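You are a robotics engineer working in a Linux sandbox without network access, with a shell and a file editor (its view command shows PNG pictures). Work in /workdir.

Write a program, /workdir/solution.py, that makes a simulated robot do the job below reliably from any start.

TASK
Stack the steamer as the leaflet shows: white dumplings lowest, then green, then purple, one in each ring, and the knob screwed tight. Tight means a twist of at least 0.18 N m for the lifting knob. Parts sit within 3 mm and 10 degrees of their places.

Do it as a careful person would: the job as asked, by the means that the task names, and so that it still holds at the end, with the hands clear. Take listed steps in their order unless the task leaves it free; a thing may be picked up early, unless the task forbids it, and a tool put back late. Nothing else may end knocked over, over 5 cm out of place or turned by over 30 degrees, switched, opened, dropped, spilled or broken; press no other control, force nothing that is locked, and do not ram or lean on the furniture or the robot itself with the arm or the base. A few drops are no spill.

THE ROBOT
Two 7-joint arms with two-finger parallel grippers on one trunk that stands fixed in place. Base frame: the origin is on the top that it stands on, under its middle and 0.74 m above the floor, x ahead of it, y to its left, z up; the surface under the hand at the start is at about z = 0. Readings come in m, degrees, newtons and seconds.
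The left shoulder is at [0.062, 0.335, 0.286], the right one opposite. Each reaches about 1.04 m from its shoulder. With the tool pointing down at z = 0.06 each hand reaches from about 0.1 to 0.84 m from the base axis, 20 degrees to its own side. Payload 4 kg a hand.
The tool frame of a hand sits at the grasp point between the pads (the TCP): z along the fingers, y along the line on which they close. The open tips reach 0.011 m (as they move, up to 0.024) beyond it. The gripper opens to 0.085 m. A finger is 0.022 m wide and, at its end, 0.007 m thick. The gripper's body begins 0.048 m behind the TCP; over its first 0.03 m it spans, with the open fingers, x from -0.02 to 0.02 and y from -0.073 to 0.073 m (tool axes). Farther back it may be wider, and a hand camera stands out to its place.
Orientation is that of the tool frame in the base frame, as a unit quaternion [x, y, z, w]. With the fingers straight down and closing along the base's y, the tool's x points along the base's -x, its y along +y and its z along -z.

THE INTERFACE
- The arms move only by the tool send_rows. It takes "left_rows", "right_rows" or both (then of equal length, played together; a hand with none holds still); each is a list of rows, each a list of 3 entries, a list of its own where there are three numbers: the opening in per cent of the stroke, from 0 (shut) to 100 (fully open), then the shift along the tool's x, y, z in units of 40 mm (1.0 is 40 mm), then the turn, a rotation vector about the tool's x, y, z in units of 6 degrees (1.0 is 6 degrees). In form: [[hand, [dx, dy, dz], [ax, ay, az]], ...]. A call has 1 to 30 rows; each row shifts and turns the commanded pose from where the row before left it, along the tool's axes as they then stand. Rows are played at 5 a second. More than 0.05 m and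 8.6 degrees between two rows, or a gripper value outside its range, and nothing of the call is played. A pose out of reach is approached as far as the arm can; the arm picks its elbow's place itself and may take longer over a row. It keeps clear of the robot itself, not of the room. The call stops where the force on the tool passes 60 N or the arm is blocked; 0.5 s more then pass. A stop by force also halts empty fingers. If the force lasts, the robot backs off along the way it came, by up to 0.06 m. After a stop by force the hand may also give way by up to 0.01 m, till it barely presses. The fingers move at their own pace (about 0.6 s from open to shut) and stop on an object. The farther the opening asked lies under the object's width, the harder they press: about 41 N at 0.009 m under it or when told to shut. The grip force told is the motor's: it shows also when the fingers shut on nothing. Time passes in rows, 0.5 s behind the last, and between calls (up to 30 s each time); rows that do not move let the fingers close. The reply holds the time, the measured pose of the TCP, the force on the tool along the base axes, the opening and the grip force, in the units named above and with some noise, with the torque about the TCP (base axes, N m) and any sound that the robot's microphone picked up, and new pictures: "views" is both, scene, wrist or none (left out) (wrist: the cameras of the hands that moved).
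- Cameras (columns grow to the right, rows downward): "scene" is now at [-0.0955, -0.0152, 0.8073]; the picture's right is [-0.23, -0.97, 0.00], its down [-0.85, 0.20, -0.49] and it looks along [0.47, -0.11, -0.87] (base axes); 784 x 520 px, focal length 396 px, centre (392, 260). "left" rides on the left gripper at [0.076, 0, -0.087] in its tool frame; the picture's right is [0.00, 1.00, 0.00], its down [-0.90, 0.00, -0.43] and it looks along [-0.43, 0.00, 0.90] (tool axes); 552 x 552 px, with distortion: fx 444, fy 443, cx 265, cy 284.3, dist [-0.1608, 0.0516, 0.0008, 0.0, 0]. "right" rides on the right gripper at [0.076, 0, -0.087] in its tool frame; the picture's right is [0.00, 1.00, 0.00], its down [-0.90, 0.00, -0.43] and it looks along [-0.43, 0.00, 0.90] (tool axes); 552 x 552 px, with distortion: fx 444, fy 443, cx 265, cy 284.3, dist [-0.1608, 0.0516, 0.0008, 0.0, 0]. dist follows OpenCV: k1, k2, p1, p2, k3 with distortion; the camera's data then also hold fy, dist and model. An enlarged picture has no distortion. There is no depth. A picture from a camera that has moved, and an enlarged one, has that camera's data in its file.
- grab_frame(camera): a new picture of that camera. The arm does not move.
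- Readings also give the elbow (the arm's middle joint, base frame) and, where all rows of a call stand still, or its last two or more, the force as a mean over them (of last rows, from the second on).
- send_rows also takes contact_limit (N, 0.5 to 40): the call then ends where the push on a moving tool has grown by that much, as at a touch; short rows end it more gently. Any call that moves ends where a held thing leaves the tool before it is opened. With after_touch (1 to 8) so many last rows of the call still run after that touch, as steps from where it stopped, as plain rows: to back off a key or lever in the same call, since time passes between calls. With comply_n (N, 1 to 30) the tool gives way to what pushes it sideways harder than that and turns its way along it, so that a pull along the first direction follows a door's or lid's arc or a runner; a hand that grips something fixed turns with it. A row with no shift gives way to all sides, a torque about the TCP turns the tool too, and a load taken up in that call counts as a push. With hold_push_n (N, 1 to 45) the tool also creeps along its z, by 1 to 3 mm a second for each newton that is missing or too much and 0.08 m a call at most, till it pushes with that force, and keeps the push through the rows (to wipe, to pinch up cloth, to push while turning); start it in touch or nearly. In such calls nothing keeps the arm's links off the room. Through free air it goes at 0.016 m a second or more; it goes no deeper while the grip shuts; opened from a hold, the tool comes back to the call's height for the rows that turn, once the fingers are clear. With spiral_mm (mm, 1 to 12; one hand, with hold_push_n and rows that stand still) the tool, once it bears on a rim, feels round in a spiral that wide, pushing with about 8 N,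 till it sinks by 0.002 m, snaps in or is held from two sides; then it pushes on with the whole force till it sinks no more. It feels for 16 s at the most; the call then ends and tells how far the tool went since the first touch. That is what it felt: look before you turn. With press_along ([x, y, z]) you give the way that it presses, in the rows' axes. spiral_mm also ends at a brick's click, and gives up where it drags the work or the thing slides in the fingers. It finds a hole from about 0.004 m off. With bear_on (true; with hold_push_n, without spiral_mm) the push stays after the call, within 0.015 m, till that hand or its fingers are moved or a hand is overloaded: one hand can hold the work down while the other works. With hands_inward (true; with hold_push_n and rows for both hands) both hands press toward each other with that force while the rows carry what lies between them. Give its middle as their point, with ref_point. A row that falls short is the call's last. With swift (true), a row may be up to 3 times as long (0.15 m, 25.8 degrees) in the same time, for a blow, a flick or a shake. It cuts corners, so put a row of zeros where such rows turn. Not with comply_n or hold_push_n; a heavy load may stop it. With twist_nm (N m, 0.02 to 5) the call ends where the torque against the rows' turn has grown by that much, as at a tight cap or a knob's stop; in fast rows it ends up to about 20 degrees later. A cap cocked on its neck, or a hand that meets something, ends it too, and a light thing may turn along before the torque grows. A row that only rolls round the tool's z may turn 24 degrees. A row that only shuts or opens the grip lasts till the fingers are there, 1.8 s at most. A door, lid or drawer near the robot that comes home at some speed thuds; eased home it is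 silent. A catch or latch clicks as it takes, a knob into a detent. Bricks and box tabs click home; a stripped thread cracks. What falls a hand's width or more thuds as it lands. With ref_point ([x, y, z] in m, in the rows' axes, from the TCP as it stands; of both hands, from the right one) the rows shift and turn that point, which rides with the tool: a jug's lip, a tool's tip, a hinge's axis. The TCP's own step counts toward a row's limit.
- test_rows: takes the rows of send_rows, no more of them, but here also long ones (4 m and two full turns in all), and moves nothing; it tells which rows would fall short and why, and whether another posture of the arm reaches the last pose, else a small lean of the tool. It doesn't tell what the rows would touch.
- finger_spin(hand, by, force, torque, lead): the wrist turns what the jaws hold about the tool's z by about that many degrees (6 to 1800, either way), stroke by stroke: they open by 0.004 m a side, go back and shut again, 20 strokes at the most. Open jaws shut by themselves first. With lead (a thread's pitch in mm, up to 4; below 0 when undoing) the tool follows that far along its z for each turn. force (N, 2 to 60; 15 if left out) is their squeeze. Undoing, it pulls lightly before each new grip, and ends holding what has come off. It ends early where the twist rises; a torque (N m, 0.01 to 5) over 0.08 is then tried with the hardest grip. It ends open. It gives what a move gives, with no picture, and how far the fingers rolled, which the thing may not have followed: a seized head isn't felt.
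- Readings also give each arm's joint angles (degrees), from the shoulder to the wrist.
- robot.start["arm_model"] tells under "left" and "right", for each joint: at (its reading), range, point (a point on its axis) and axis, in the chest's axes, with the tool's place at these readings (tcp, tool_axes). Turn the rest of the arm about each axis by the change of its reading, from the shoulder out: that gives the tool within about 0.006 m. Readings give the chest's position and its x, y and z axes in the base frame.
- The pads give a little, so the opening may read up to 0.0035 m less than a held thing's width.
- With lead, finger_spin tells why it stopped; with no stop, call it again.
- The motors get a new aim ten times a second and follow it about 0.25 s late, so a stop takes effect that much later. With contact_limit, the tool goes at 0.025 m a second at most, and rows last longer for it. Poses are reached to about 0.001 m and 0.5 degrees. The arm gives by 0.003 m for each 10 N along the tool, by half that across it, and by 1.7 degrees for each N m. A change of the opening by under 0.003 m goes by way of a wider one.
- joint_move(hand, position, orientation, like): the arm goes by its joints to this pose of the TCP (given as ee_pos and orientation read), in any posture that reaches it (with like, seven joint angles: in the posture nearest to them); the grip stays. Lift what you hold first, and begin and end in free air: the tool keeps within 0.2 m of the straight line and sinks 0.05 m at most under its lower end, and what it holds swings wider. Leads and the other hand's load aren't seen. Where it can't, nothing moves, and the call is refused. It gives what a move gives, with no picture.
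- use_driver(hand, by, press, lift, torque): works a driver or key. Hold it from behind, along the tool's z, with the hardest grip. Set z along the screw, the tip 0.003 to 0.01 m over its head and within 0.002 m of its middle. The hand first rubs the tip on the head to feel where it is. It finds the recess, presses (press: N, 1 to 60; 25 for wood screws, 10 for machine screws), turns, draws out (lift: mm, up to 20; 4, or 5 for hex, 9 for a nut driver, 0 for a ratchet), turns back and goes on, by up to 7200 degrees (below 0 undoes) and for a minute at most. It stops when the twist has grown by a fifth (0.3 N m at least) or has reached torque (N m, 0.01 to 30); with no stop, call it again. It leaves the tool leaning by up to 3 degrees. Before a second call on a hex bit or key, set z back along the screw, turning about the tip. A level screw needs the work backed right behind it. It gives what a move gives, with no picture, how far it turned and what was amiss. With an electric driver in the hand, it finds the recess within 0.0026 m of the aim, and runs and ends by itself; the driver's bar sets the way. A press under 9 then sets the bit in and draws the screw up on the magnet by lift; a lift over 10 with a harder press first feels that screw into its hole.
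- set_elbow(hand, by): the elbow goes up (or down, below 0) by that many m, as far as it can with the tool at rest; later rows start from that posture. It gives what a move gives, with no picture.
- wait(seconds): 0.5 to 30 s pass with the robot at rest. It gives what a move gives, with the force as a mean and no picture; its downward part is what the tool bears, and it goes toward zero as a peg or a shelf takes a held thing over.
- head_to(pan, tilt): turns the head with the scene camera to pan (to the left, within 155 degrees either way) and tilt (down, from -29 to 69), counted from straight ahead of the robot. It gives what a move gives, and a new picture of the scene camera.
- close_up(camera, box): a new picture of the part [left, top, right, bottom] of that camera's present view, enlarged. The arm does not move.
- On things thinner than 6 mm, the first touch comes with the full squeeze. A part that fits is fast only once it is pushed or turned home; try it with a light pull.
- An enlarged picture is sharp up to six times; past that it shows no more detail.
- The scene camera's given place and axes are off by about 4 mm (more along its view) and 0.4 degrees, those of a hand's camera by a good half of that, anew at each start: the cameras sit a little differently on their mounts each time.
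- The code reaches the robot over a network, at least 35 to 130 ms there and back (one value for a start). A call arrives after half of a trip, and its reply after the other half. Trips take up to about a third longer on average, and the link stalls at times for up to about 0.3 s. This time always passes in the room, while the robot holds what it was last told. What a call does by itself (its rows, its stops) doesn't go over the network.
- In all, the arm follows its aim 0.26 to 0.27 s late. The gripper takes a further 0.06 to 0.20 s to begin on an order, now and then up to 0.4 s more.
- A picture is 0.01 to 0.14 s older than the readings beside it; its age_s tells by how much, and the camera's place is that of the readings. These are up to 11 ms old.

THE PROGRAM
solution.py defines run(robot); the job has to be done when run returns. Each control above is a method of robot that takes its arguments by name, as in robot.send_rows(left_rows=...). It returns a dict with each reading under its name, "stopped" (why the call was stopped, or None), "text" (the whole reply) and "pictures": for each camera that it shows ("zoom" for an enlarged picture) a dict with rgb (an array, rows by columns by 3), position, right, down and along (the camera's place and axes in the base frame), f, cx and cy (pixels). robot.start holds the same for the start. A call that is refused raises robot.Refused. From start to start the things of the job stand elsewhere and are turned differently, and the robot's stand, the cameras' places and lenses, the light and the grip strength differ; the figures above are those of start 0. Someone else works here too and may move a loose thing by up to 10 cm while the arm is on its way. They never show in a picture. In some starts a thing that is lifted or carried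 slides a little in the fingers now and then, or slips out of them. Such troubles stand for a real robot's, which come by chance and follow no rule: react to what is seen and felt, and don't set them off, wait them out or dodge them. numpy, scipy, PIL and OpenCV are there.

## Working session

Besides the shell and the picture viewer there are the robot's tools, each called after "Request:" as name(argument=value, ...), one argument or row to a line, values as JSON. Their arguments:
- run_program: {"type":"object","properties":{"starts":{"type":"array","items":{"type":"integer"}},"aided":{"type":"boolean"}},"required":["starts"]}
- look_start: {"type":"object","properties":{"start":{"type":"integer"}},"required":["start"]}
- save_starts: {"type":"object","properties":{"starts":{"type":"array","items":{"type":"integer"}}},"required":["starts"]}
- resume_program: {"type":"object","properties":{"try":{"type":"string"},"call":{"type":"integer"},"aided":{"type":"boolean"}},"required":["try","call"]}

Start 0 reads:
clock: 0.0
left_ee_pos: [0.4599, -0.0122, 0.359]
left_orientation: [0.0, 1.0, -0.001, 0.0]
left_ft_force: [-0.7, 0.4, 0.5]
left_moment: [0.01, -0.01, 0.03]
left_opening: 0.0851
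left_finger_force: 0.0
left_joint angles: [22.3, 35.0, -40.0, 55.2, 21.8, 96.1, 125.6]
left_elbow: [0.2844, 0.2453, 0.6329]
right_ee_pos: [0.3552, -0.5316, 0.2927]
right_orientation: [0.0, 1.0, 0.0, 0.0]
right_ft_force: [0.8, 0.4, -0.2]
right_moment: [0.0, -0.01, 0.0]
right_opening: 0.0854
right_finger_force: 0.1
right_joint angles: [-11.4, 8.1, 26.8, 101.2, -3.9, 71.6, -140.8]
right_elbow: [0.1183, -0.3488, 0.7014]
chest position: [0.0001, 0.0, 0.2858]
chest axes: [[1.0, 0.0, 0.0], [0.0, 1.0, 0.0], [0.0, 0.0, 1.0]]
head pan, tilt: [-13.3, 60.9]
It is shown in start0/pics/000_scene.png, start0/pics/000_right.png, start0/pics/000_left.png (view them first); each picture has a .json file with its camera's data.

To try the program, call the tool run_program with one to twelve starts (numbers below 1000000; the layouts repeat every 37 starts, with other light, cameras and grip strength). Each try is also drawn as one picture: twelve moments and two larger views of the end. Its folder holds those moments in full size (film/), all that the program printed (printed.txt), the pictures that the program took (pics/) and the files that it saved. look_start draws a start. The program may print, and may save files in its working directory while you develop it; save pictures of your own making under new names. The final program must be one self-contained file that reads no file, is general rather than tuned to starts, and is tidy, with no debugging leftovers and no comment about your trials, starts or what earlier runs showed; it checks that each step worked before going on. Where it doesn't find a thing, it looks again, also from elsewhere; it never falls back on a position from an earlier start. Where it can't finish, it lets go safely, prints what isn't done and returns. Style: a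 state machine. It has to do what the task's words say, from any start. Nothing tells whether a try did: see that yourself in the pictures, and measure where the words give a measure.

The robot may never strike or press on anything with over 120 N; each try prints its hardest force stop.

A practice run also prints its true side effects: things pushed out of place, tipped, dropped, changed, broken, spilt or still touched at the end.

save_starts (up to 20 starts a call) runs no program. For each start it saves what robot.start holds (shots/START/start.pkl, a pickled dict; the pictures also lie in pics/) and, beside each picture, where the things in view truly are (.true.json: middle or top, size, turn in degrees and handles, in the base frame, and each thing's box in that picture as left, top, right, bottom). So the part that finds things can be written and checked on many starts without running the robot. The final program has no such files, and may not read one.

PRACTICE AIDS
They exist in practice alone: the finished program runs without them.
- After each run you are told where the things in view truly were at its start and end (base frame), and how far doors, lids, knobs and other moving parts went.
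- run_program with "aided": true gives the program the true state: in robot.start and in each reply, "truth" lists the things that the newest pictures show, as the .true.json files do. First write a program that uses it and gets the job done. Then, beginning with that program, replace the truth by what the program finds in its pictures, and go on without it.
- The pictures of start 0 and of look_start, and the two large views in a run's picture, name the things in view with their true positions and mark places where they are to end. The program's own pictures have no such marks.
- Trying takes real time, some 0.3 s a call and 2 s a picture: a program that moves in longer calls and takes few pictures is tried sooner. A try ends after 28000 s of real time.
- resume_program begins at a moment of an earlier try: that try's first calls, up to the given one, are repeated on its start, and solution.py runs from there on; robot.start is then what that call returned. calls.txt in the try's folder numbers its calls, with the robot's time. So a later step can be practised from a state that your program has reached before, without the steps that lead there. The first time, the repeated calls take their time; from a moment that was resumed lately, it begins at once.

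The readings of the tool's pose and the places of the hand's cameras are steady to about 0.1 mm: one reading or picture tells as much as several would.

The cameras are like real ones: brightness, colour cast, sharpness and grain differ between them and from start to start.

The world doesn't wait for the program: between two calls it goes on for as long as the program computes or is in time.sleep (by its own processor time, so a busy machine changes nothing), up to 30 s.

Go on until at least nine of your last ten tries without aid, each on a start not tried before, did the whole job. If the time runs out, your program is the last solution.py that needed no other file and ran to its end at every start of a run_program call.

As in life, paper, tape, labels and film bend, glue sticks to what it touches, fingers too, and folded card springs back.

```bash
cd /workdir; ls -laR . | head -50; cat start0/pics/*.json; nproc; free -g; python3 -c "import cv2, scipy, numpy; print(cv2.__version__, scipy.__version__, numpy.__version__)"; pip list 2>/dev/null
```

```text
.:
total 16
drwxr-xr-x  4 agent agent 4096 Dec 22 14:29 .
drwxr-xr-x 22 root  root  4096 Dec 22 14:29 ..
drwxr-xr-x  2 agent agent 4096 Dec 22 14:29 pics
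drwxr-xr-x  3 agent agent 4096 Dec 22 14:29 start0

./pics:
total 8
drwxr-xr-x 2 agent agent 4096 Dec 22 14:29 .
drwxr-xr-x 4 agent agent 4096 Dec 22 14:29 ..

./start0:
total 12
drwxr-xr-x 3 agent agent 4096 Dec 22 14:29 .
drwxr-xr-x 4 agent agent 4096 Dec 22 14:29 ..
drwxr-xr-x 2 agent agent 4096 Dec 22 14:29 pics

./start0/pics:
total 1276
drwxr-xr-x 2 agent agent   4096 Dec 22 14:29 .
drwxr-xr-x 3 agent agent   4096 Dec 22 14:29 ..
-rw-r--r-- 1 agent agent    271 Jan  1  1970 000_left.json
-rw-r--r-- 1 agent agent 404801 Jan  1  1970 000_left.png
-rw-r--r-- 1 agent agent    271 Jan  1  1970 000_right.json
-rw-r--r-- 1 agent agent 325790 Jan  1  1970 000_right.png
-rw-r--r-- 1 agent agent    201 Jan  1  1970 000_scene.json
-rw-r--r-- 1 agent agent 549663 Jan  1  1970 000_scene.png
{"position": [0.3839, -0.0108, 0.4465], "right": [-0.0007, 1.0, -0.0001], "down": [0.9021, 0.0007, 0.4315], "along": [0.4315, 0.0002, -0.9021], "f": 444.0, "cx": 265.0, "cy": 284.3, "fy": 443.0, "dist": [-0.1608, 0.0516, 0.0008, 0.0, 0], "model": "radial", "age_s": 0.02}{"position": [0.2797, -0.5323, 0.3797], "right": [0.0002, 1.0, 0.0011], "down": [0.9024, -0.0007, 0.4309], "along": [0.4309, 0.0009, -0.9024], "f": 444.0, "cx": 265.0, "cy": 284.3, "fy": 443.0, "dist": [-0.1608, 0.0516, 0.0008, 0.0, 0], "model": "radial", "age_s": 0.044}{"position": [-0.0955, -0.0152, 0.8073], "right": [-0.2295, -0.9733, 0.0], "down": [-0.8503, 0.2005, -0.4867], "along": [0.4737, -0.1117, -0.8736], "f": 396.4, "cx": 392.0, "cy": 260.0, "age_s": 0.057}2
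               total        used        free      shared  buff/cache   available
Mem:               3           0           3           0           0           3
Swap:              0           0           0
4.12.0 1.16.1 2.3.5
```

View /workdir/start0/pics/000_scene.png

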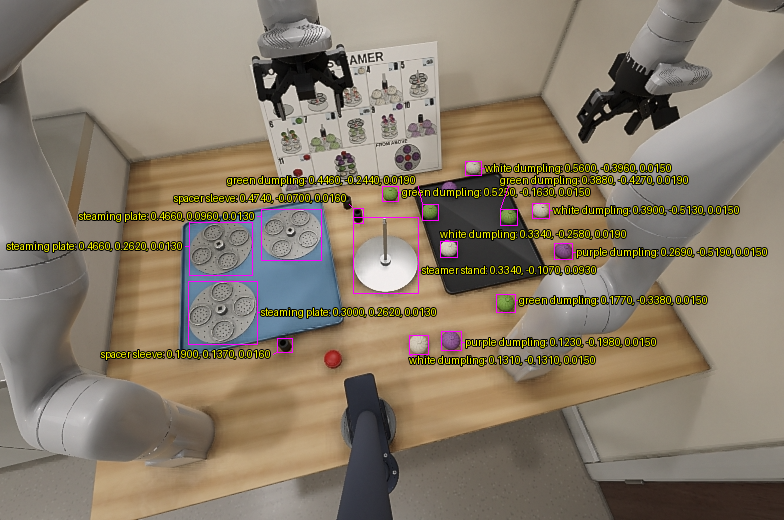

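View /workdir/start0/pics/000_right.png

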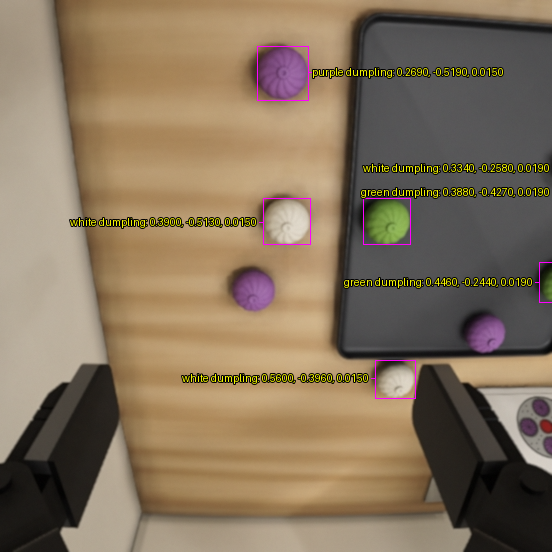

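View /workdir/start0/pics/000_left.png

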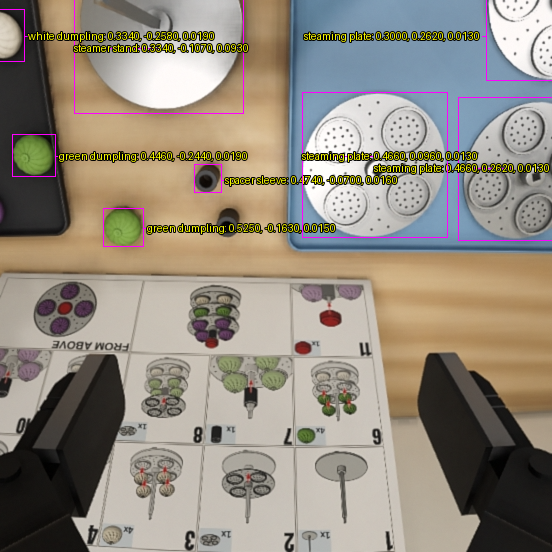

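Request:
save_starts(
  starts=[0,1,2,3,4,5,6,7,8,9,10,11,12,13,14,15,16,17,18,19],
)

```text
shots/0: start.pkl, pics/000_scene.true.json, pics/000_right.true.json, pics/000_left.true.json
shots/1: start.pkl, pics/000_scene.true.json, pics/000_right.true.json, pics/000_left.true.json
shots/2: start.pkl, pics/000_scene.true.json, pics/000_right.true.json, pics/000_left.true.json
shots/3: start.pkl, pics/000_scene.true.json, pics/000_right.true.json, pics/000_left.true.json
shots/4: start.pkl, pics/000_scene.true.json, pics/000_right.true.json, pics/000_left.true.json
shots/5: start.pkl, pics/000_scene.true.json, pics/000_right.true.json, pics/000_left.true.json
shots/6: start.pkl, pics/000_scene.true.json, pics/000_right.true.json, pics/000_left.true.json
shots/7: start.pkl, pics/000_scene.true.json, pics/000_right.true.json, pics/000_left.true.json
shots/8: start.pkl, pics/000_scene.true.json, pics/000_right.true.json, pics/000_left.true.json
shots/9: start.pkl, pics/000_scene.true.json, pics/000_right.true.json, pics/000_left.true.json
shots/10: start.pkl, pics/000_scene.true.json, pics/000_right.true.json, pics/000_left.true.json
shots/11: start.pkl, pics/000_scene.true.json, pics/000_right.true.json, pics/000_left.true.json
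shots/12: start.pkl, pics/000_scene.true.json, pics/000_right.true.json, pics/000_left.true.json
shots/13: start.pkl, pics/000_scene.true.json, pics/000_right.true.json, pics/000_left.true.json
shots/14: start.pkl, pics/000_scene.true.json, pics/000_right.true.json, pics/000_left.true.json
shots/15: start.pkl, pics/000_scene.true.json, pics/000_right.true.json, pics/000_left.true.json
shots/16: start.pkl, pics/000_scene.true.json, pics/000_right.true.json, pics/000_left.true.json
shots/17: start.pkl, pics/000_scene.true.json, pics/000_right.true.json, pics/000_left.true.json
shots/18: start.pkl, pics/000_scene.true.json, pics/000_right.true.json, pics/000_left.true.json
shots/19: start.pkl, pics/000_scene.true.json, pics/000_right.true.json, pics/000_left.true.json
```

```bash
cd /workdir; ls -R shots/0; cat shots/0/pics/000_scene.true.json; echo; cat shots/0/pics/000_left.true.json; python3 -c "
import pickle
s=pickle.load(open('shots/0/start.pkl','rb'))
for k,v in s.items():
    if k=='pictures':
        for c,p in v.items(): print(c,{a:(b if a!='rgb' else b.shape) for a,b in p.items()})
    else: print(k,repr(v))
"
```

```text
shots/0:
pics
start.pkl

shots/0/pics:
000_left.json
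000_left.png
000_left.true.json
000_right.json
000_right.png
000_right.true.json
000_scene.json
000_scene.png
000_scene.true.json
{"time_s": 0.0, "things": [{"name": "steamer stand", "centre": [0.334, -0.107, 0.093], "size": [0.148, 0.148, 0.186], "yaw": 169.0, "tilt": 0, "foot_top_z": [0.0, 0.186], "box": [353, 217, 418, 293]}, {"name": "steaming plate", "centre": [0.466, 0.262, 0.013], "size": [0.144, 0.144, 0.017], "yaw": -70.0, "tilt": 0, "foot_top_z": [0.004, 0.021], "box": [189, 222, 252, 275]}, {"name": "white dumpling", "centre": [0.131, -0.131, 0.015], "size": [0.04, 0.04, 0.03], "yaw": 96.0, "tilt": 0, "foot_top_z": [0.0, 0.03], "box": [409, 335, 428, 354]}, {"name": "white dumpling", "centre": [0.39, -0.513, 0.015], "size": [0.04, 0.04, 0.03], "yaw": -65.0, "tilt": 0, "foot_top_z": [0.0, 0.03], "box": [532, 203, 549, 218]}, {"name": "white dumpling", "centre": [0.334, -0.258, 0.019], "size": [0.04, 0.04, 0.03], "yaw": -141.0, "tilt": 0, "foot_top_z": [0.004, 0.034], "box": [440, 241, 457, 257]}, {"name": "white dumpling", "centre": [0.56, -0.396, 0.015], "size": [0.04, 0.04, 0.03], "yaw": 139.0, "tilt": 0, "foot_top_z": [0.0, 0.03], "box": [465, 161, 481, 175]}, {"name": "spacer sleeve", "centre": [0.474, -0.07, 0.016], "size": [0.022, 0.022, 0.031], "yaw": 18.0, "tilt": 0, "foot_top_z": [0.0, 0.031], "box": [353, 208, 363, 223]}, {"name": "steaming plate", "centre": [0.466, 0.096, 0.013], "size": [0.144, 0.144, 0.017], "yaw": -35.0, "tilt": 0, "foot_top_z": [0.004, 0.021], "box": [261, 209, 321, 260]}, {"name": "green dumpling", "centre": [0.177, -0.338, 0.015], "size": [0.04, 0.04, 0.03], "yaw": -18.0, "tilt": 0, "foot_top_z": [0.0, 0.03], "box": [496, 294, 515, 312]}, {"name": "green dumpling", "centre": [0.525, -0.163, 0.015], "size": [0.04, 0.04, 0.03], "yaw":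 -148.0, "tilt": 0, "foot_top_z": [0.0, 0.03], "box": [382, 186, 398, 201]}, {"name": "green dumpling", "centre": [0.388, -0.427, 0.019], "size": [0.04, 0.04, 0.03], "yaw": 103.0, "tilt": 0, "foot_top_z": [0.004, 0.034], "box": [500, 209, 517, 225]}, {"name": "green dumpling", "centre": [0.446, -0.244, 0.019], "size": [0.04, 0.04, 0.03], "yaw": 26.0, "tilt": 0, "foot_top_z": [0.004, 0.034], "box": [422, 204, 438, 220]}, {"name": "spacer sleeve", "centre": [0.19, 0.137, 0.016], "size": [0.022, 0.022, 0.031], "yaw": 124.0, "tilt": 0, "foot_top_z": [0.0, 0.031], "box": [277, 338, 292, 352]}, {"name": "steaming plate", "centre": [0.3, 0.262, 0.013], "size": [0.144, 0.144, 0.017], "yaw": -90.0, "tilt": 0, "foot_top_z": [0.004, 0.021], "box": [188, 281, 257, 344]}, {"name": "purple dumpling", "centre": [0.269, -0.519, 0.015], "size": [0.04, 0.04, 0.03], "yaw": -163.0, "tilt": 0, "foot_top_z": [0.0, 0.03], "box": [554, 243, 572, 259]}, {"name": "purple dumpling", "centre": [0.123, -0.198, 0.015], "size": [0.04, 0.04, 0.03], "yaw": 117.0, "tilt": 0, "foot_top_z": [0.0, 0.03], "box": [441, 331, 461, 350]}]}
{"time_s": 0.0, "things": [{"name": "steamer stand", "centre": [0.334, -0.107, 0.093], "size": [0.148, 0.148, 0.186], "yaw": 169.0, "tilt": 0, "foot_top_z": [0.0, 0.186], "box": [74, -18, 243, 113]}, {"name": "steaming plate", "centre": [0.466, 0.262, 0.013], "size": [0.144, 0.144, 0.017], "yaw": -70.0, "tilt": 0, "foot_top_z": [0.004, 0.021], "box": [458, 97, 568, 240]}, {"name": "white dumpling", "centre": [0.131, -0.131, 0.015], "size": [0.04, 0.04, 0.03], "yaw": 96.0, "tilt": 0, "foot_top_z": [0.0, 0.03]}, {"name": "white dumpling", "centre": [0.39, -0.513, 0.015], "size": [0.04, 0.04, 0.03], "yaw": -65.0, "tilt": 0, "foot_top_z": [0.0, 0.03]}, {"name": "white dumpling", "centre":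 [0.334, -0.258, 0.019], "size": [0.04, 0.04, 0.03], "yaw": -141.0, "tilt": 0, "foot_top_z": [0.004, 0.034], "box": [-25, 9, 24, 61]}, {"name": "white dumpling", "centre": [0.56, -0.396, 0.015], "size": [0.04, 0.04, 0.03], "yaw": 139.0, "tilt": 0, "foot_top_z": [0.0, 0.03]}, {"name": "spacer sleeve", "centre": [0.474, -0.07, 0.016], "size": [0.022, 0.022, 0.031], "yaw": 18.0, "tilt": 0, "foot_top_z": [0.0, 0.031], "box": [194, 164, 221, 192]}, {"name": "steaming plate", "centre": [0.466, 0.096, 0.013], "size": [0.144, 0.144, 0.017], "yaw": -35.0, "tilt": 0, "foot_top_z": [0.004, 0.021], "box": [302, 92, 447, 237]}, {"name": "green dumpling", "centre": [0.177, -0.338, 0.015], "size": [0.04, 0.04, 0.03], "yaw": -18.0, "tilt": 0, "foot_top_z": [0.0, 0.03]}, {"name": "green dumpling", "centre": [0.525, -0.163, 0.015], "size": [0.04, 0.04, 0.03], "yaw": -148.0, "tilt": 0, "foot_top_z": [0.0, 0.03], "box": [103, 208, 143, 246]}, {"name": "green dumpling", "centre": [0.388, -0.427, 0.019], "size": [0.04, 0.04, 0.03], "yaw": 103.0, "tilt": 0, "foot_top_z": [0.004, 0.034]}, {"name": "green dumpling", "centre": [0.446, -0.244, 0.019], "size": [0.04, 0.04, 0.03], "yaw": 26.0, "tilt": 0, "foot_top_z": [0.004, 0.034], "box": [12, 134, 55, 176]}, {"name": "spacer sleeve", "centre": [0.19, 0.137, 0.016], "size": [0.022, 0.022, 0.031], "yaw": 124.0, "tilt": 0, "foot_top_z": [0.0, 0.031]}, {"name": "steaming plate", "centre": [0.3, 0.262, 0.013], "size": [0.144, 0.144, 0.017], "yaw": -90.0, "tilt": 0, "foot_top_z": [0.004, 0.021], "box": [486, -9, 561, 80]}, {"name": "purple dumpling", "centre": [0.269, -0.519, 0.015], "size": [0.04, 0.04, 0.03], "yaw": -163.0, "tilt": 0, "foot_top_z": [0.0, 0.03]}, {"name": "purple dumpling", "centre": [0.123, -0.198, 0.015], "size": [0.04, 0.04, 0.03],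 "yaw": 117.0, "tilt": 0, "foot_top_z": [0.0, 0.03]}]}stopped None
text 'clock: 0.0\nleft_ee_pos: [0.4599, -0.0122, 0.359]\nleft_orientation: [0.0, 1.0, -0.001, 0.0]\nleft_ft_force: [-0.7, 0.4, 0.5]\nleft_moment: [0.01, -0.01, 0.03]\nleft_opening: 0.0851\nleft_finger_force: 0.0\nleft_joint angles: [22.3, 35.0, -40.0, 55.2, 21.8, 96.1, 125.6]\nleft_elbow: [0.2844, 0.2453, 0.6329]\nright_ee_pos: [0.3552, -0.5316, 0.2927]\nright_orientation: [0.0, 1.0, 0.0, 0.0]\nright_ft_force: [0.8, 0.4, -0.2]\nright_moment: [0.0, -0.01, 0.0]\nright_opening: 0.0854\nright_finger_force: 0.1\nright_joint angles: [-11.4, 8.1, 26.8, 101.2, -3.9, 71.6, -140.8]\nright_elbow: [0.1183, -0.3488, 0.7014]\nchest position: [0.0001, 0.0, 0.2858]\nchest axes: [[1.0, 0.0, 0.0], [0.0, 1.0, 0.0], [0.0, 0.0, 1.0]]\nhead pan, tilt: [-13.3, 60.9]'
clock 0.0
left_ee_pos [0.4599, -0.0122, 0.359]
left_orientation [0.0, 1.0, -0.001, 0.0]
left_ft_force [-0.7, 0.4, 0.5]
left_moment [0.01, -0.01, 0.03]
left_opening 0.0851
left_finger_force 0.0
left_joint angles [22.3, 35.0, -40.0, 55.2, 21.8, 96.1, 125.6]
left_elbow [0.2844, 0.2453, 0.6329]
right_ee_pos [0.3552, -0.5316, 0.2927]
right_orientation [0.0, 1.0, 0.0, 0.0]
right_ft_force [0.8, 0.4, -0.2]
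right_moment [0.0, -0.01, 0.0]
right_opening 0.0854
right_finger_force 0.1
right_joint angles [-11.4, 8.1, 26.8, 101.2, -3.9, 71.6, -140.8]
right_elbow [0.1183, -0.3488, 0.7014]
chest position [0.0001, 0.0, 0.2858]
chest axes [[1.0, 0.0, 0.0], [0.0, 1.0, 0.0], [0.0, 0.0, 1.0]]
head pan, tilt [-13.3, 60.9]
scene {'position': array([-0.0955, -0.0152,  0.8073]), 'right': array([-0.2295, -0.9733,  0.    ]), 'down': array([-0.8503,  0.2005, -0.4867]), 'along': array([ 0.4737, -0.1117, -0.8736]), 'f': 396.4, 'cx': 392.0, 'cy': 260.0, 'age_s': 0.057, 'rgb': (520, 784, 3)}
right {'position': array([ 0.2797, -0.5323,  0.3797]), 'right': array([2.0e-04, 1.0e+00, 1.1e-03]), 'down': array([ 9.024e-01, -7.000e-04,  4.309e-01]), 'along': array([ 4.309e-01,  9.000e-04, -9.024e-01]), 'f': 444.0, 'cx': 265.0, 'cy': 284.3, 'fy': 443.0, 'dist': array([-0.1608,  0.0516,  0.0008,  0.    ,  0.    ]), 'model': 'radial', 'age_s': 0.044, 'rgb': (552, 552, 3)}
left {'position': array([ 0.3839, -0.0108,  0.4465]), 'right': array([-7.e-04,  1.e+00, -1.e-04]), 'down': array([9.021e-01, 7.000e-04, 4.315e-01]), 'along': array([ 4.315e-01,  2.000e-04, -9.021e-01]), 'f': 444.0, 'cx': 265.0, 'cy': 284.3, 'fy': 443.0, 'dist': array([-0.1608,  0.0516,  0.0008,  0.    ,  0.    ]), 'model': 'radial', 'age_s': 0.02, 'rgb': (552, 552, 3)}
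arm_model {'left': {'at': [22.35, 35.03, -40.01, 55.17, 21.78, 96.06, 125.57], 'range': [[-175.0, 175.0], [-126.0, 126.0], [-175.0, 175.0], [2.0, 145.0], [-175.0, 175.0], [-117.0, 117.0], [-175.0, 175.0]], 'point': [[0.06, 0.33, -0.1283], [0.062, 0.335, 0.0], [0.1762, 0.295, 0.1723], [0.2829, 0.2458, 0.3469], [0.3986, 0.074, 0.3715], [0.4597, -0.0117, 0.3828], [0.4597, -0.012, 0.2154]], 'axis': [[0.0, 0.0, -1.0], [0.3802, 0.9249, 0.0], [0.5309, -0.2182, 0.8188], [0.7781, 0.5083, -0.369], [0.5788, -0.8085, 0.1067], [0.8131, 0.5821, 0.0], [0.0006, -0.001, -1.0]], 'slides': [False, False, False, False, False, False, False], 'tcp': [0.4598, -0.0121, 0.0733], 'tool_axes': [[-1.0, -0.0004, -0.0006], [-0.0004, 1.0, -0.001], [0.0006, -0.001, -1.0]]}, 'right': {'at': [-11.42, 8.13, 26.81, 101.2, -3.86, 71.56, -140.79], 'range': [[-175.0, 175.0], [-126.0, 126.0], [-175.0, 175.0], [2.0, 145.0], [-175.0, 175.0], [-117.0, 117.0], [-175.0, 175.0]], 'point': [[0.06, -0.33, -0.1283], [0.0589, -0.3353, 0.0], [0.0868, -0.3474, 0.2083], [0.1199, -0.3483, 0.4162], [0.277, -0.4683, 0.3499], [0.355, -0.5317, 0.3164], [0.3552, -0.5316, 0.1489]], 'axis': [[0.0, 0.0, 1.0], [0.198, 0.9802, 0.0], [-0.1386, 0.028, -0.9899], [0.6144, 0.7865, -0.0638], [-0.735, 0.5998, 0.3161], [0.6323, 0.7747, 0.0001], [-0.0002, 0.0, 1.0]], 'slides': [False, False, False, False, False, False, False], 'tcp': [0.3552, -0.5316, 0.0069], 'tool_axes': [[-1.0, 0.0001, -0.0002], [0.0001, 1.0, 0.0], [0.0002, 0.0, -1.0]]}}
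```

```bash
cd /workdir; mkdir -p tmp; cat > montage.py <<'E'
import sys, cv2, numpy as np
def montage(files, out, cols=2, scale=1.0, labels=None):
    ims=[cv2.imread(f) if isinstance(f,str) else f for f in files]
    ims=[cv2.resize(i,None,fx=scale,fy=scale,interpolation=cv2.INTER_AREA if scale<1 else cv2.INTER_CUBIC) for i in ims]
    h=max(i.shape[0] for i in ims); w=max(i.shape[1] for i in ims)
    rows=(len(ims)+cols-1)//cols
    M=np.zeros((rows*h,cols*w,3),np.uint8)
    for k,i in enumerate(ims):
        r,c=divmod(k,cols); M[r*h:r*h+i.shape[0],c*w:c*w+i.shape[1]]=i
        lab = labels[k] if labels else (files[k][-28:] if isinstance(files[k],str) else str(k))
        cv2.putText(M,lab,(c*w+4,r*h+14),0,0.45,(0,0,255),1)
    cv2.imwrite(out,M)
if __name__=='__main__':
    montage(sys.argv[4:],sys.argv[1],int(sys.argv[2]),float(sys.argv[3]))
E
python3 montage.py tmp/m1.png 2 1 shots/{1,2,3,4,5,6}/pics/000_scene.png
python3 montage.py tmp/m2.png 2 1 shots/{7,8,9,10,11,12}/pics/000_scene.png
cat > solution.py <<'E'
import numpy as np
def run(robot):
    print(robot.start.get('truth'))
    r=robot.send_rows(left_rows=[[100,[0,1.0,0],[0,0,0]]]*8, views='scene')
    print(r['text'])
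    r=robot.head_to(pan=-8,tilt=45)
    print(r['text'])
    r=robot.close_up(camera='scene',box=[250,130,520,330])
    print({k:(v if k!='rgb' else v.shape) for k,v in r['pictures']['zoom'].items()})
    print(r.keys())
    print(r.get('truth'))
E
```

```text
(no output)
```

View /workdir/tmp/m1.png

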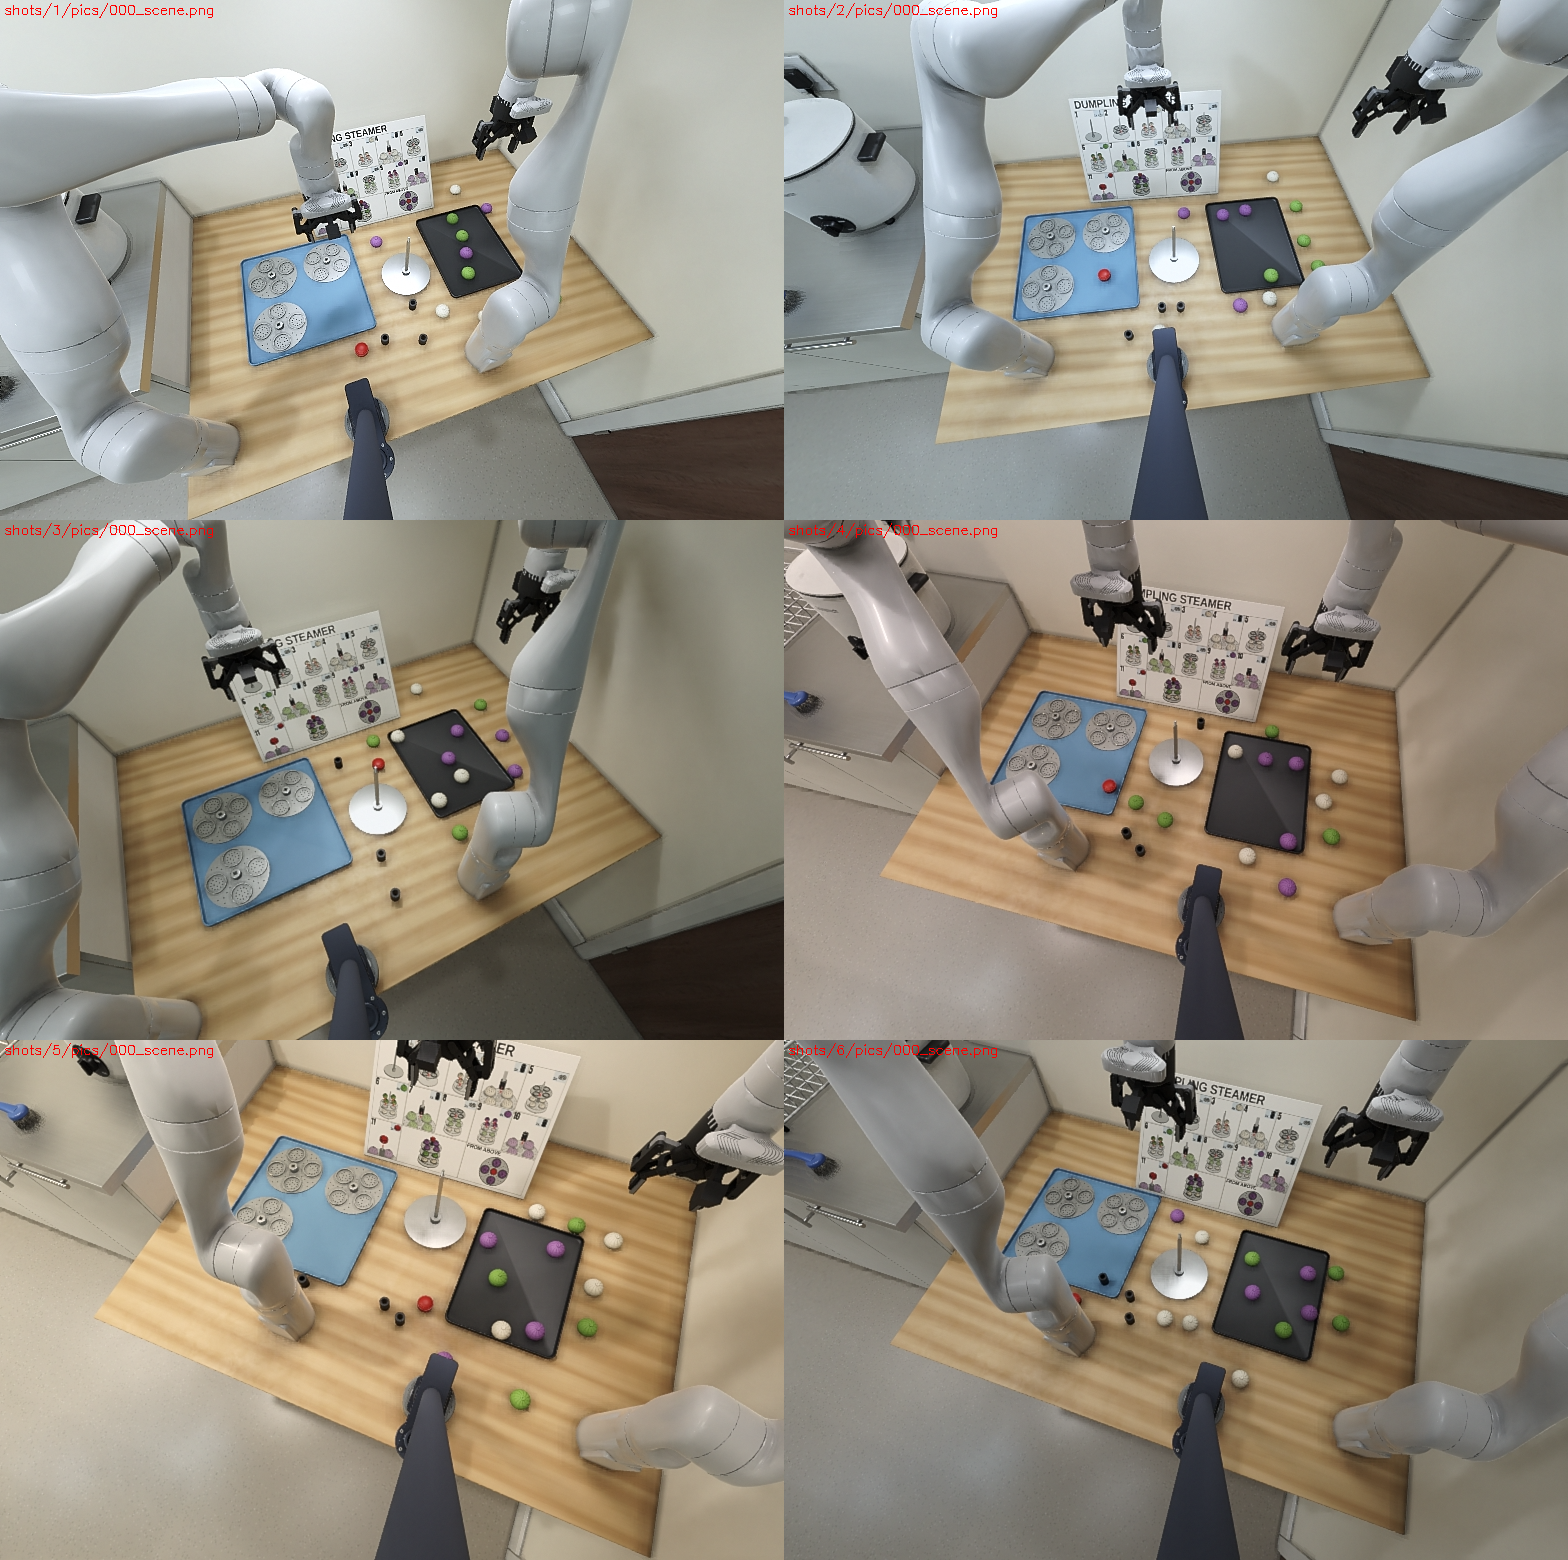

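Request:
run_program(
  starts=[0],
  aided=true,
)

```text
start 0: the program ran to its end; ended at 4 s after 3 calls; force stops 0; side effects: none; picture: runs/002_start0/film.png
truly, at the start (base frame, m): steamer stand middle [0.334, -0.107, 0.093], turned 169.0 degrees; steaming plate middle [0.466, 0.262, 0.013], turned -70.0 degrees; white dumpling middle [0.131, -0.131, 0.015], turned 96.0 degrees; white dumpling middle [0.39, -0.513, 0.015], turned -65.0 degrees; white dumpling middle [0.334, -0.258, 0.019], turned -141.0 degrees; white dumpling middle [0.56, -0.396, 0.015], turned 139.0 degrees; spacer sleeve middle [0.474, -0.07, 0.016], turned 18.0 degrees; steaming plate middle [0.466, 0.096, 0.013], turned -35.0 degrees; green dumpling middle [0.177, -0.338, 0.015], turned -18.0 degrees; green dumpling middle [0.525, -0.163, 0.015], turned -148.0 degrees; green dumpling middle [0.388, -0.427, 0.019], turned 103.0 degrees; green dumpling middle [0.446, -0.244, 0.019], turned 26.0 degrees; spacer sleeve middle [0.19, 0.137, 0.016], turned 124.0 degrees; steaming plate middle [0.3, 0.262, 0.013], turned -90.0 degrees; purple dumpling middle [0.269, -0.519, 0.015], turned -163.0 degrees; purple dumpling middle [0.123, -0.198, 0.015], turned 117.0 degrees
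truly, at the end (base frame, m): steamer stand middle [0.334, -0.107, 0.093], turned 169.0 degrees; steaming plate middle [0.466, 0.262, 0.013], turned -70.0 degrees; white dumpling middle [0.131, -0.131, 0.015], turned 96.0 degrees; white dumpling middle [0.39, -0.513, 0.015], turned -65.0 degrees; white dumpling middle [0.334, -0.258, 0.019], turned -141.0 degrees; white dumpling middle [0.56, -0.396, 0.015], turned 139.0 degrees; spacer sleeve middle [0.474, -0.07, 0.016], turned 18.0 degrees; steaming plate middle [0.466, 0.096, 0.013], turned -35.0 degrees; green dumpling middle [0.177, -0.338, 0.015], turned -18.0 degrees; green dumpling middle [0.525, -0.163, 0.015], turned -148.0 degrees; green dumpling middle [0.388, -0.427, 0.019], turned 103.0 degrees; green dumpling middle [0.446, -0.244, 0.019], turned 26.0 degrees; spacer sleeve middle [0.19, 0.137, 0.016], turned 124.0 degrees; steaming plate middle [0.3, 0.262, 0.013], turned -90.0 degrees; purple dumpling middle [0.269, -0.519, 0.015], turned -163.0 degrees; purple dumpling middle [0.123, -0.198, 0.015], turned 117.0 degrees
 -0.0987, -0.7089]), 'f': 1030.7, 'cx': 410.2, 'cy': 338.0, 'age_s': 0.042, 'rgb': (520, 784, 3)}
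dict_keys(['stopped', 'text', '2.60 times; it has an f, cx and cy of its own', 'truth', 'pictures'])
[{'name': 'steamer stand', 'centre': [0.334, -0.107, 0.093], 'size': [0.148, 0.148, 0.186], 'yaw': 169.0, 'tilt': 0, 'foot_top_z': [0.0, 0.186]}, {'name': 'steaming plate', 'centre': [0.466, 0.262, 0.013], 'size': [0.144, 0.144, 0.017], 'yaw': -70.0, 'tilt': 0, 'foot_top_z': [0.004, 0.021]}, {'name': 'white dumpling', 'centre': [0.131, -0.131, 0.015], 'size': [0.04, 0.04, 0.03], 'yaw': 96.0, 'tilt': 0, 'foot_top_z': [0.0, 0.03]}, {'name': 'white dumpling', 'centre': [0.39, -0.513, 0.015], 'size': [0.04, 0.04, 0.03], 'yaw': -65.0, 'tilt': 0, 'foot_top_z': [0.0, 0.03]}, {'name': 'white dumpling', 'centre': [0.334, -0.258, 0.019], 'size': [0.04, 0.04, 0.03], 'yaw': -141.0, 'tilt': 0, 'foot_top_z': [0.004, 0.034]}, {'name': 'white dumpling', 'centre': [0.56, -0.396, 0.015], 'size': [0.04, 0.04, 0.03], 'yaw': 139.0, 'tilt': 0, 'foot_top_z': [0.0, 0.03]}, {'name': 'spacer sleeve', 'centre': [0.474, -0.07, 0.016], 'size': [0.022, 0.022, 0.031], 'yaw': 18.0, 'tilt': 0, 'foot_top_z': [0.0, 0.031]}, {'name': 'steaming plate', 'centre': [0.466, 0.096, 0.013], 'size': [0.144, 0.144, 0.017], 'yaw': -35.0, 'tilt': 0, 'foot_top_z': [0.004, 0.021]}, {'name': 'green dumpling', 'centre': [0.177, -0.338, 0.015], 'size': [0.04, 0.04, 0.03], 'yaw': -18.0, 'tilt': 0, 'foot_top_z': [0.0, 0.03]}, {'name': 'green dumpling', 'centre': [0.525, -0.163, 0.015], 'size': [0.04, 0.04, 0.03], 'yaw': -148.0, 'tilt': 0, 'foot_top_z': [0.0, 0.03]}, {'name': 'green dumpling', 'centre': [0.388, -0.427, 0.019], 'size': [0.04, 0.04, 0.03], 'yaw': 103.0, 'tilt': 0, 'foot_top_z': [0.004, 0.034]}, {'name': 'green dumpling', 'centre': [0.446, -0.244, 0.019], 'size': [0.04, 0.04, 0.03], 'yaw': 26.0, 'tilt': 0, 'foot_top_z':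 [0.004, 0.034]}, {'name': 'spacer sleeve', 'centre': [0.19, 0.137, 0.016], 'size': [0.022, 0.022, 0.031], 'yaw': 124.0, 'tilt': 0, 'foot_top_z': [0.0, 0.031]}, {'name': 'steaming plate', 'centre': [0.3, 0.262, 0.013], 'size': [0.144, 0.144, 0.017], 'yaw': -90.0, 'tilt': 0, 'foot_top_z': [0.004, 0.021]}, {'name': 'purple dumpling', 'centre': [0.269, -0.519, 0.015], 'size': [0.04, 0.04, 0.03], 'yaw': -163.0, 'tilt': 0, 'foot_top_z': [0.0, 0.03]}, {'name': 'purple dumpling', 'centre': [0.123, -0.198, 0.015], 'size': [0.04, 0.04, 0.03], 'yaw': 117.0, 'tilt': 0, 'foot_top_z': [0.0, 0.03]}]
```

```bash
cd /workdir; ls -R runs | head -50; cat runs/002_start0/calls.txt; cut -c1-600 runs/002_start0/printed.txt
```

```text
runs:
002_start0

runs/002_start0:
calls.txt
film
film.png
pics
printed.txt
solution.py

runs/002_start0/film:
00_0s.png
01_0s.png
02_2s.png
03_2s.png
04_2s.png
05_2s.png
06_4s.png
07_4s.png
08_4s.png
09_4s.png
10_4s.png
11_4s.png

runs/002_start0/pics:
000_left.json
000_left.png
000_right.json
000_right.png
000_scene.json
000_scene.png
001_scene.json
001_scene.png
002_scene.json
002_scene.png
003_zoom.json
003_zoom.png
1 2.4 s send_rows
2 3.7 s head_to
3 3.9 s close_up
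[{'name': 'steamer stand', 'centre': [0.334, -0.107, 0.093], 'size': [0.148, 0.148, 0.186], 'yaw': 169.0, 'tilt': 0, 'foot_top_z': [0.0, 0.186]}, {'name': 'steaming plate', 'centre': [0.466, 0.262, 0.013], 'size': [0.144, 0.144, 0.017], 'yaw': -70.0, 'tilt': 0, 'foot_top_z': [0.004, 0.021]}, {'name': 'white dumpling', 'centre': [0.131, -0.131, 0.015], 'size': [0.04, 0.04, 0.03], 'yaw': 96.0, 'tilt': 0, 'foot_top_z': [0.0, 0.03]}, {'name': 'white dumpling', 'centre': [0.39, -0.513, 0.015], 'size': [0.04, 0.04, 0.03], 'yaw': -65.0, 'tilt': 0, 'foot_top_z': [0.0, 0.03]}, {'name': 'white dumpling'
clock: 2.4
left_ee_pos: [0.4585, 0.3087, 0.3596]
left_orientation: [0.0, 1.0, -0.001, 0.001]
left_ft_force: [0.0, 0.1, -0.2]
left_moment: [-0.03, -0.01, 0.0]
left_opening: 0.0851
left_finger_force: 0.0
left_joint angles: [-27.3, 15.7, -40.6, 82.4, 10.1, 85.5, 166.9]
left_elbow: [0.1535, 0.3853, 0.6898]
right_ee_pos: [0.3552, -0.5315, 0.2926]
right_orientation: [0.0, 1.0, 0.0, 0.0]
right_ft_force: [-0.2, 0.0, 0.2]
right_moment: [0.0, -0.03, -0.02]
right_opening: 0.0854
right_finger_force: 0.1
right_joint angles: [-11.4, 8.1, 26.8, 101.2, -3.9, 71.6, -140.8]
right_elbow: [0.1183, -0.3488, 0.7014]
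left joints allow a turn about the tool's z of: [10.0, -350.0]
chest position: [0.0001, 0.0, 0.2858]
chest axes: [[1.0, 0.0001, 0.0], [-0.0001, 1.0, 0.0], [0.0, 0.0, 1.0]]
head pan, tilt: [-13.3, 60.9]
clock: 3.7
left_ee_pos: [0.4588, 0.3082, 0.3596]
left_orientation: [0.0, 1.0, -0.001, 0.0]
left_ft_force: [0.7, -0.6, -0.3]
left_moment: [0.0, -0.01, -0.03]
left_opening: 0.0851
left_finger_force: 0.0
left_joint angles: [-27.1, 15.7, -40.6, 82.4, 10.2, 85.5, 166.8]
left_elbow: [0.1554, 0.386, 0.688]
right_ee_pos: [0.3552, -0.5316, 0.2926]
right_orientation: [0.0, 1.0, 0.0, 0.0]
right_ft_force: [-0.5, 0.5, -0.2]
right_moment: [-0.02, 0.02, 0.02]
right_opening: 0.0854
right_finger_force: 0.0
right_joint angles: [-11.4, 8.1, 26.8, 101.2, -3.9, 71.6, -140.8]
right_elbow: [0.1183, -0.3488, 0.7014]
chest position: [0.0001, 0.0, 0.2858]
chest axes: [[1.0, 0.0, 0.0], [0.0, 1.0, 0.0], [0.0, 0.0, 1.0]]
head pan, tilt: [-8.0, 45.2]
{'position': array([-0.0787, -0.0115,  0.8278]), 'right': array([-0.1399, -0.9902,  0.    ]), 'down': array([-0.702 ,  0.0992, -0.7053]), 'along': array([ 0.6983, -0.0987, -0.7089]), 'f': 1030.7, 'cx': 410.2, 'cy': 338.0, 'age_s': 0.042, 'rgb': (520, 784, 3)}
dict_keys(['stopped', 'text', '2.60 times; it has an f, cx and cy of its own', 'truth', 'pictures'])
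[{'name': 'steamer stand', 'centre': [0.334, -0.107, 0.093], 'size': [0.148, 0.148, 0.186], 'yaw': 169.0, 'tilt': 0, 'foot_top_z': [0.0, 0.186]}, {'name': 'steaming plate', 'centre': [0.466, 0.262, 0.013], 'size': [0.144, 0.144, 0.017], 'yaw': -70.0, 'tilt': 0, 'foot_top_z': [0.004, 0.021]}, {'name': 'white dumpling', 'centre': [0.131, -0.131, 0.015], 'size': [0.04, 0.04, 0.03], 'yaw': 96.0, 'tilt': 0, 'foot_top_z': [0.0, 0.03]}, {'name': 'white dumpling', 'centre': [0.39, -0.513, 0.015], 'size': [0.04, 0.04, 0.03], 'yaw': -65.0, 'tilt': 0, 'foot_top_z': [0.0, 0.03]}, {'name': 'white dumpling'
```

View /workdir/runs/002_start0/film.png

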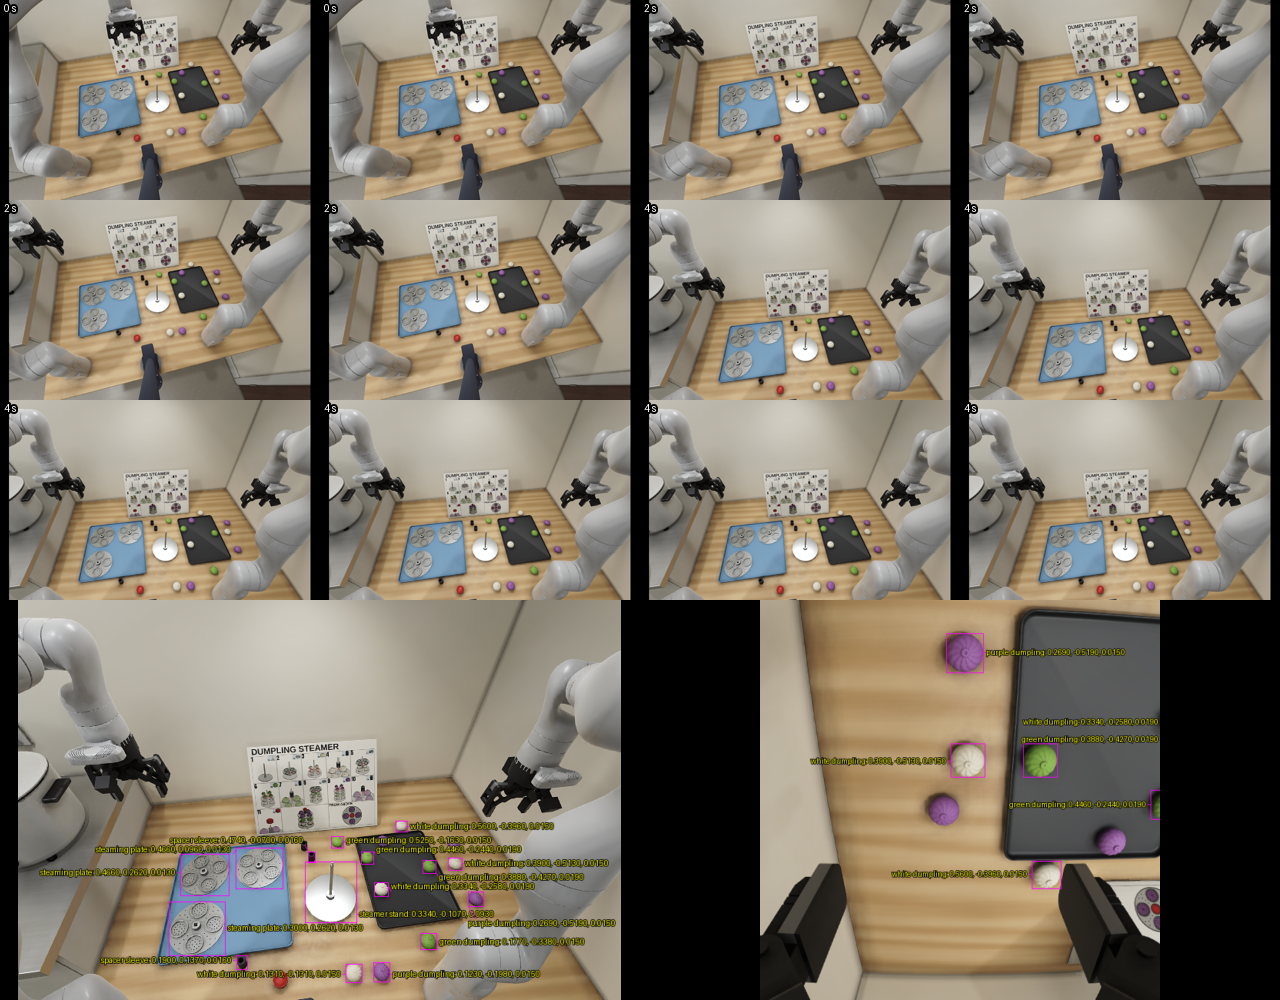

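```bash
cd /workdir; cat > solution.py <<'E'
import numpy as np
def run(robot):
    r=robot.send_rows(left_rows=[[100,[0,1.0,0],[0,0,0]]]*8)
    r=robot.head_to(pan=-8,tilt=45)
    r=robot.close_up(camera='scene',box=[295,175,475,305])
    for b in ([300,185,385,245],[380,185,465,245],[300,240,385,300],[380,240,465,300],[300,210,385,270],[380,210,465,270]):
        r=robot.close_up(camera='scene',box=b)
    r=robot.close_up(camera='scene',box=[350,325,470,425])
    r=robot.close_up(camera='scene',box=[200,315,350,400])
    r=robot.close_up(camera='scene',box=[270,450,390,520])
E
```

```text
(no output)
```

Request:
run_program(
  starts=[0],
)

```text
start 0: the program ran to its end; ended at 5 s after 12 calls; force stops 0; side effects: none; picture: runs/003_start0/film.png
truly, at the start (base frame, m): steamer stand middle [0.334, -0.107, 0.093], turned 169.0 degrees; steaming plate middle [0.466, 0.262, 0.013], turned -70.0 degrees; white dumpling middle [0.131, -0.131, 0.015], turned 96.0 degrees; white dumpling middle [0.39, -0.513, 0.015], turned -65.0 degrees; white dumpling middle [0.334, -0.258, 0.019], turned -141.0 degrees; white dumpling middle [0.56, -0.396, 0.015], turned 139.0 degrees; spacer sleeve middle [0.474, -0.07, 0.016], turned 18.0 degrees; steaming plate middle [0.466, 0.096, 0.013], turned -35.0 degrees; green dumpling middle [0.177, -0.338, 0.015], turned -18.0 degrees; green dumpling middle [0.525, -0.163, 0.015], turned -148.0 degrees; green dumpling middle [0.388, -0.427, 0.019], turned 103.0 degrees; green dumpling middle [0.446, -0.244, 0.019], turned 26.0 degrees; spacer sleeve middle [0.19, 0.137, 0.016], turned 124.0 degrees; steaming plate middle [0.3, 0.262, 0.013], turned -90.0 degrees; purple dumpling middle [0.269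, -0.519, 0.015], turned -163.0 degrees; purple dumpling middle [0.123, -0.198, 0.015], turned 117.0 degrees
truly, at the end (base frame, m): steamer stand middle [0.334, -0.107, 0.093], turned 169.0 degrees; steaming plate middle [0.466, 0.262, 0.013], turned -70.0 degrees; white dumpling middle [0.131, -0.131, 0.015], turned 96.0 degrees; white dumpling middle [0.39, -0.513, 0.015], turned -65.0 degrees; white dumpling middle [0.334, -0.258, 0.019], turned -141.0 degrees; white dumpling middle [0.56, -0.396, 0.015], turned 139.0 degrees; spacer sleeve middle [0.474, -0.07, 0.016], turned 18.0 degrees; steaming plate middle [0.466, 0.096, 0.013], turned -35.0 degrees; green dumpling middle [0.177, -0.338, 0.015], turned -18.0 degrees; green dumpling middle [0.525, -0.163, 0.015], turned -148.0 degrees; green dumpling middle [0.388, -0.427, 0.019], turned 103.0 degrees; green dumpling middle [0.446, -0.244, 0.019], turned 26.0 degrees; spacer sleeve middle [0.19, 0.137, 0.016], turned 124.0 degrees; steaming plate middle [0.3, 0.262, 0.013], turned -90.0 degrees; purple dumpling middle [0.269, -0.519, 0.015], turned -163.0 degrees; purple dumpling middle [0.123, -0.198, 0.015], turned 117.0 degrees
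```

```bash
cd /workdir; ls runs/003_start0/pics/*.png; python3 montage.py tmp/m1.png 2 1 runs/003_start0/pics/00{4,5,8,9,6,7}_zoom.png;  python3 montage.py tmp/m2.png 2 1 runs/003_start0/pics/0{03,10,11,12}_zoom.png
```

```text
runs/003_start0/pics/000_left.png
runs/003_start0/pics/000_right.png
runs/003_start0/pics/000_scene.png
runs/003_start0/pics/002_scene.png
runs/003_start0/pics/003_zoom.png
runs/003_start0/pics/004_zoom.png
runs/003_start0/pics/005_zoom.png
runs/003_start0/pics/006_zoom.png
runs/003_start0/pics/007_zoom.png
runs/003_start0/pics/008_zoom.png
runs/003_start0/pics/009_zoom.png
runs/003_start0/pics/010_zoom.png
runs/003_start0/pics/011_zoom.png
runs/003_start0/pics/012_zoom.png
```

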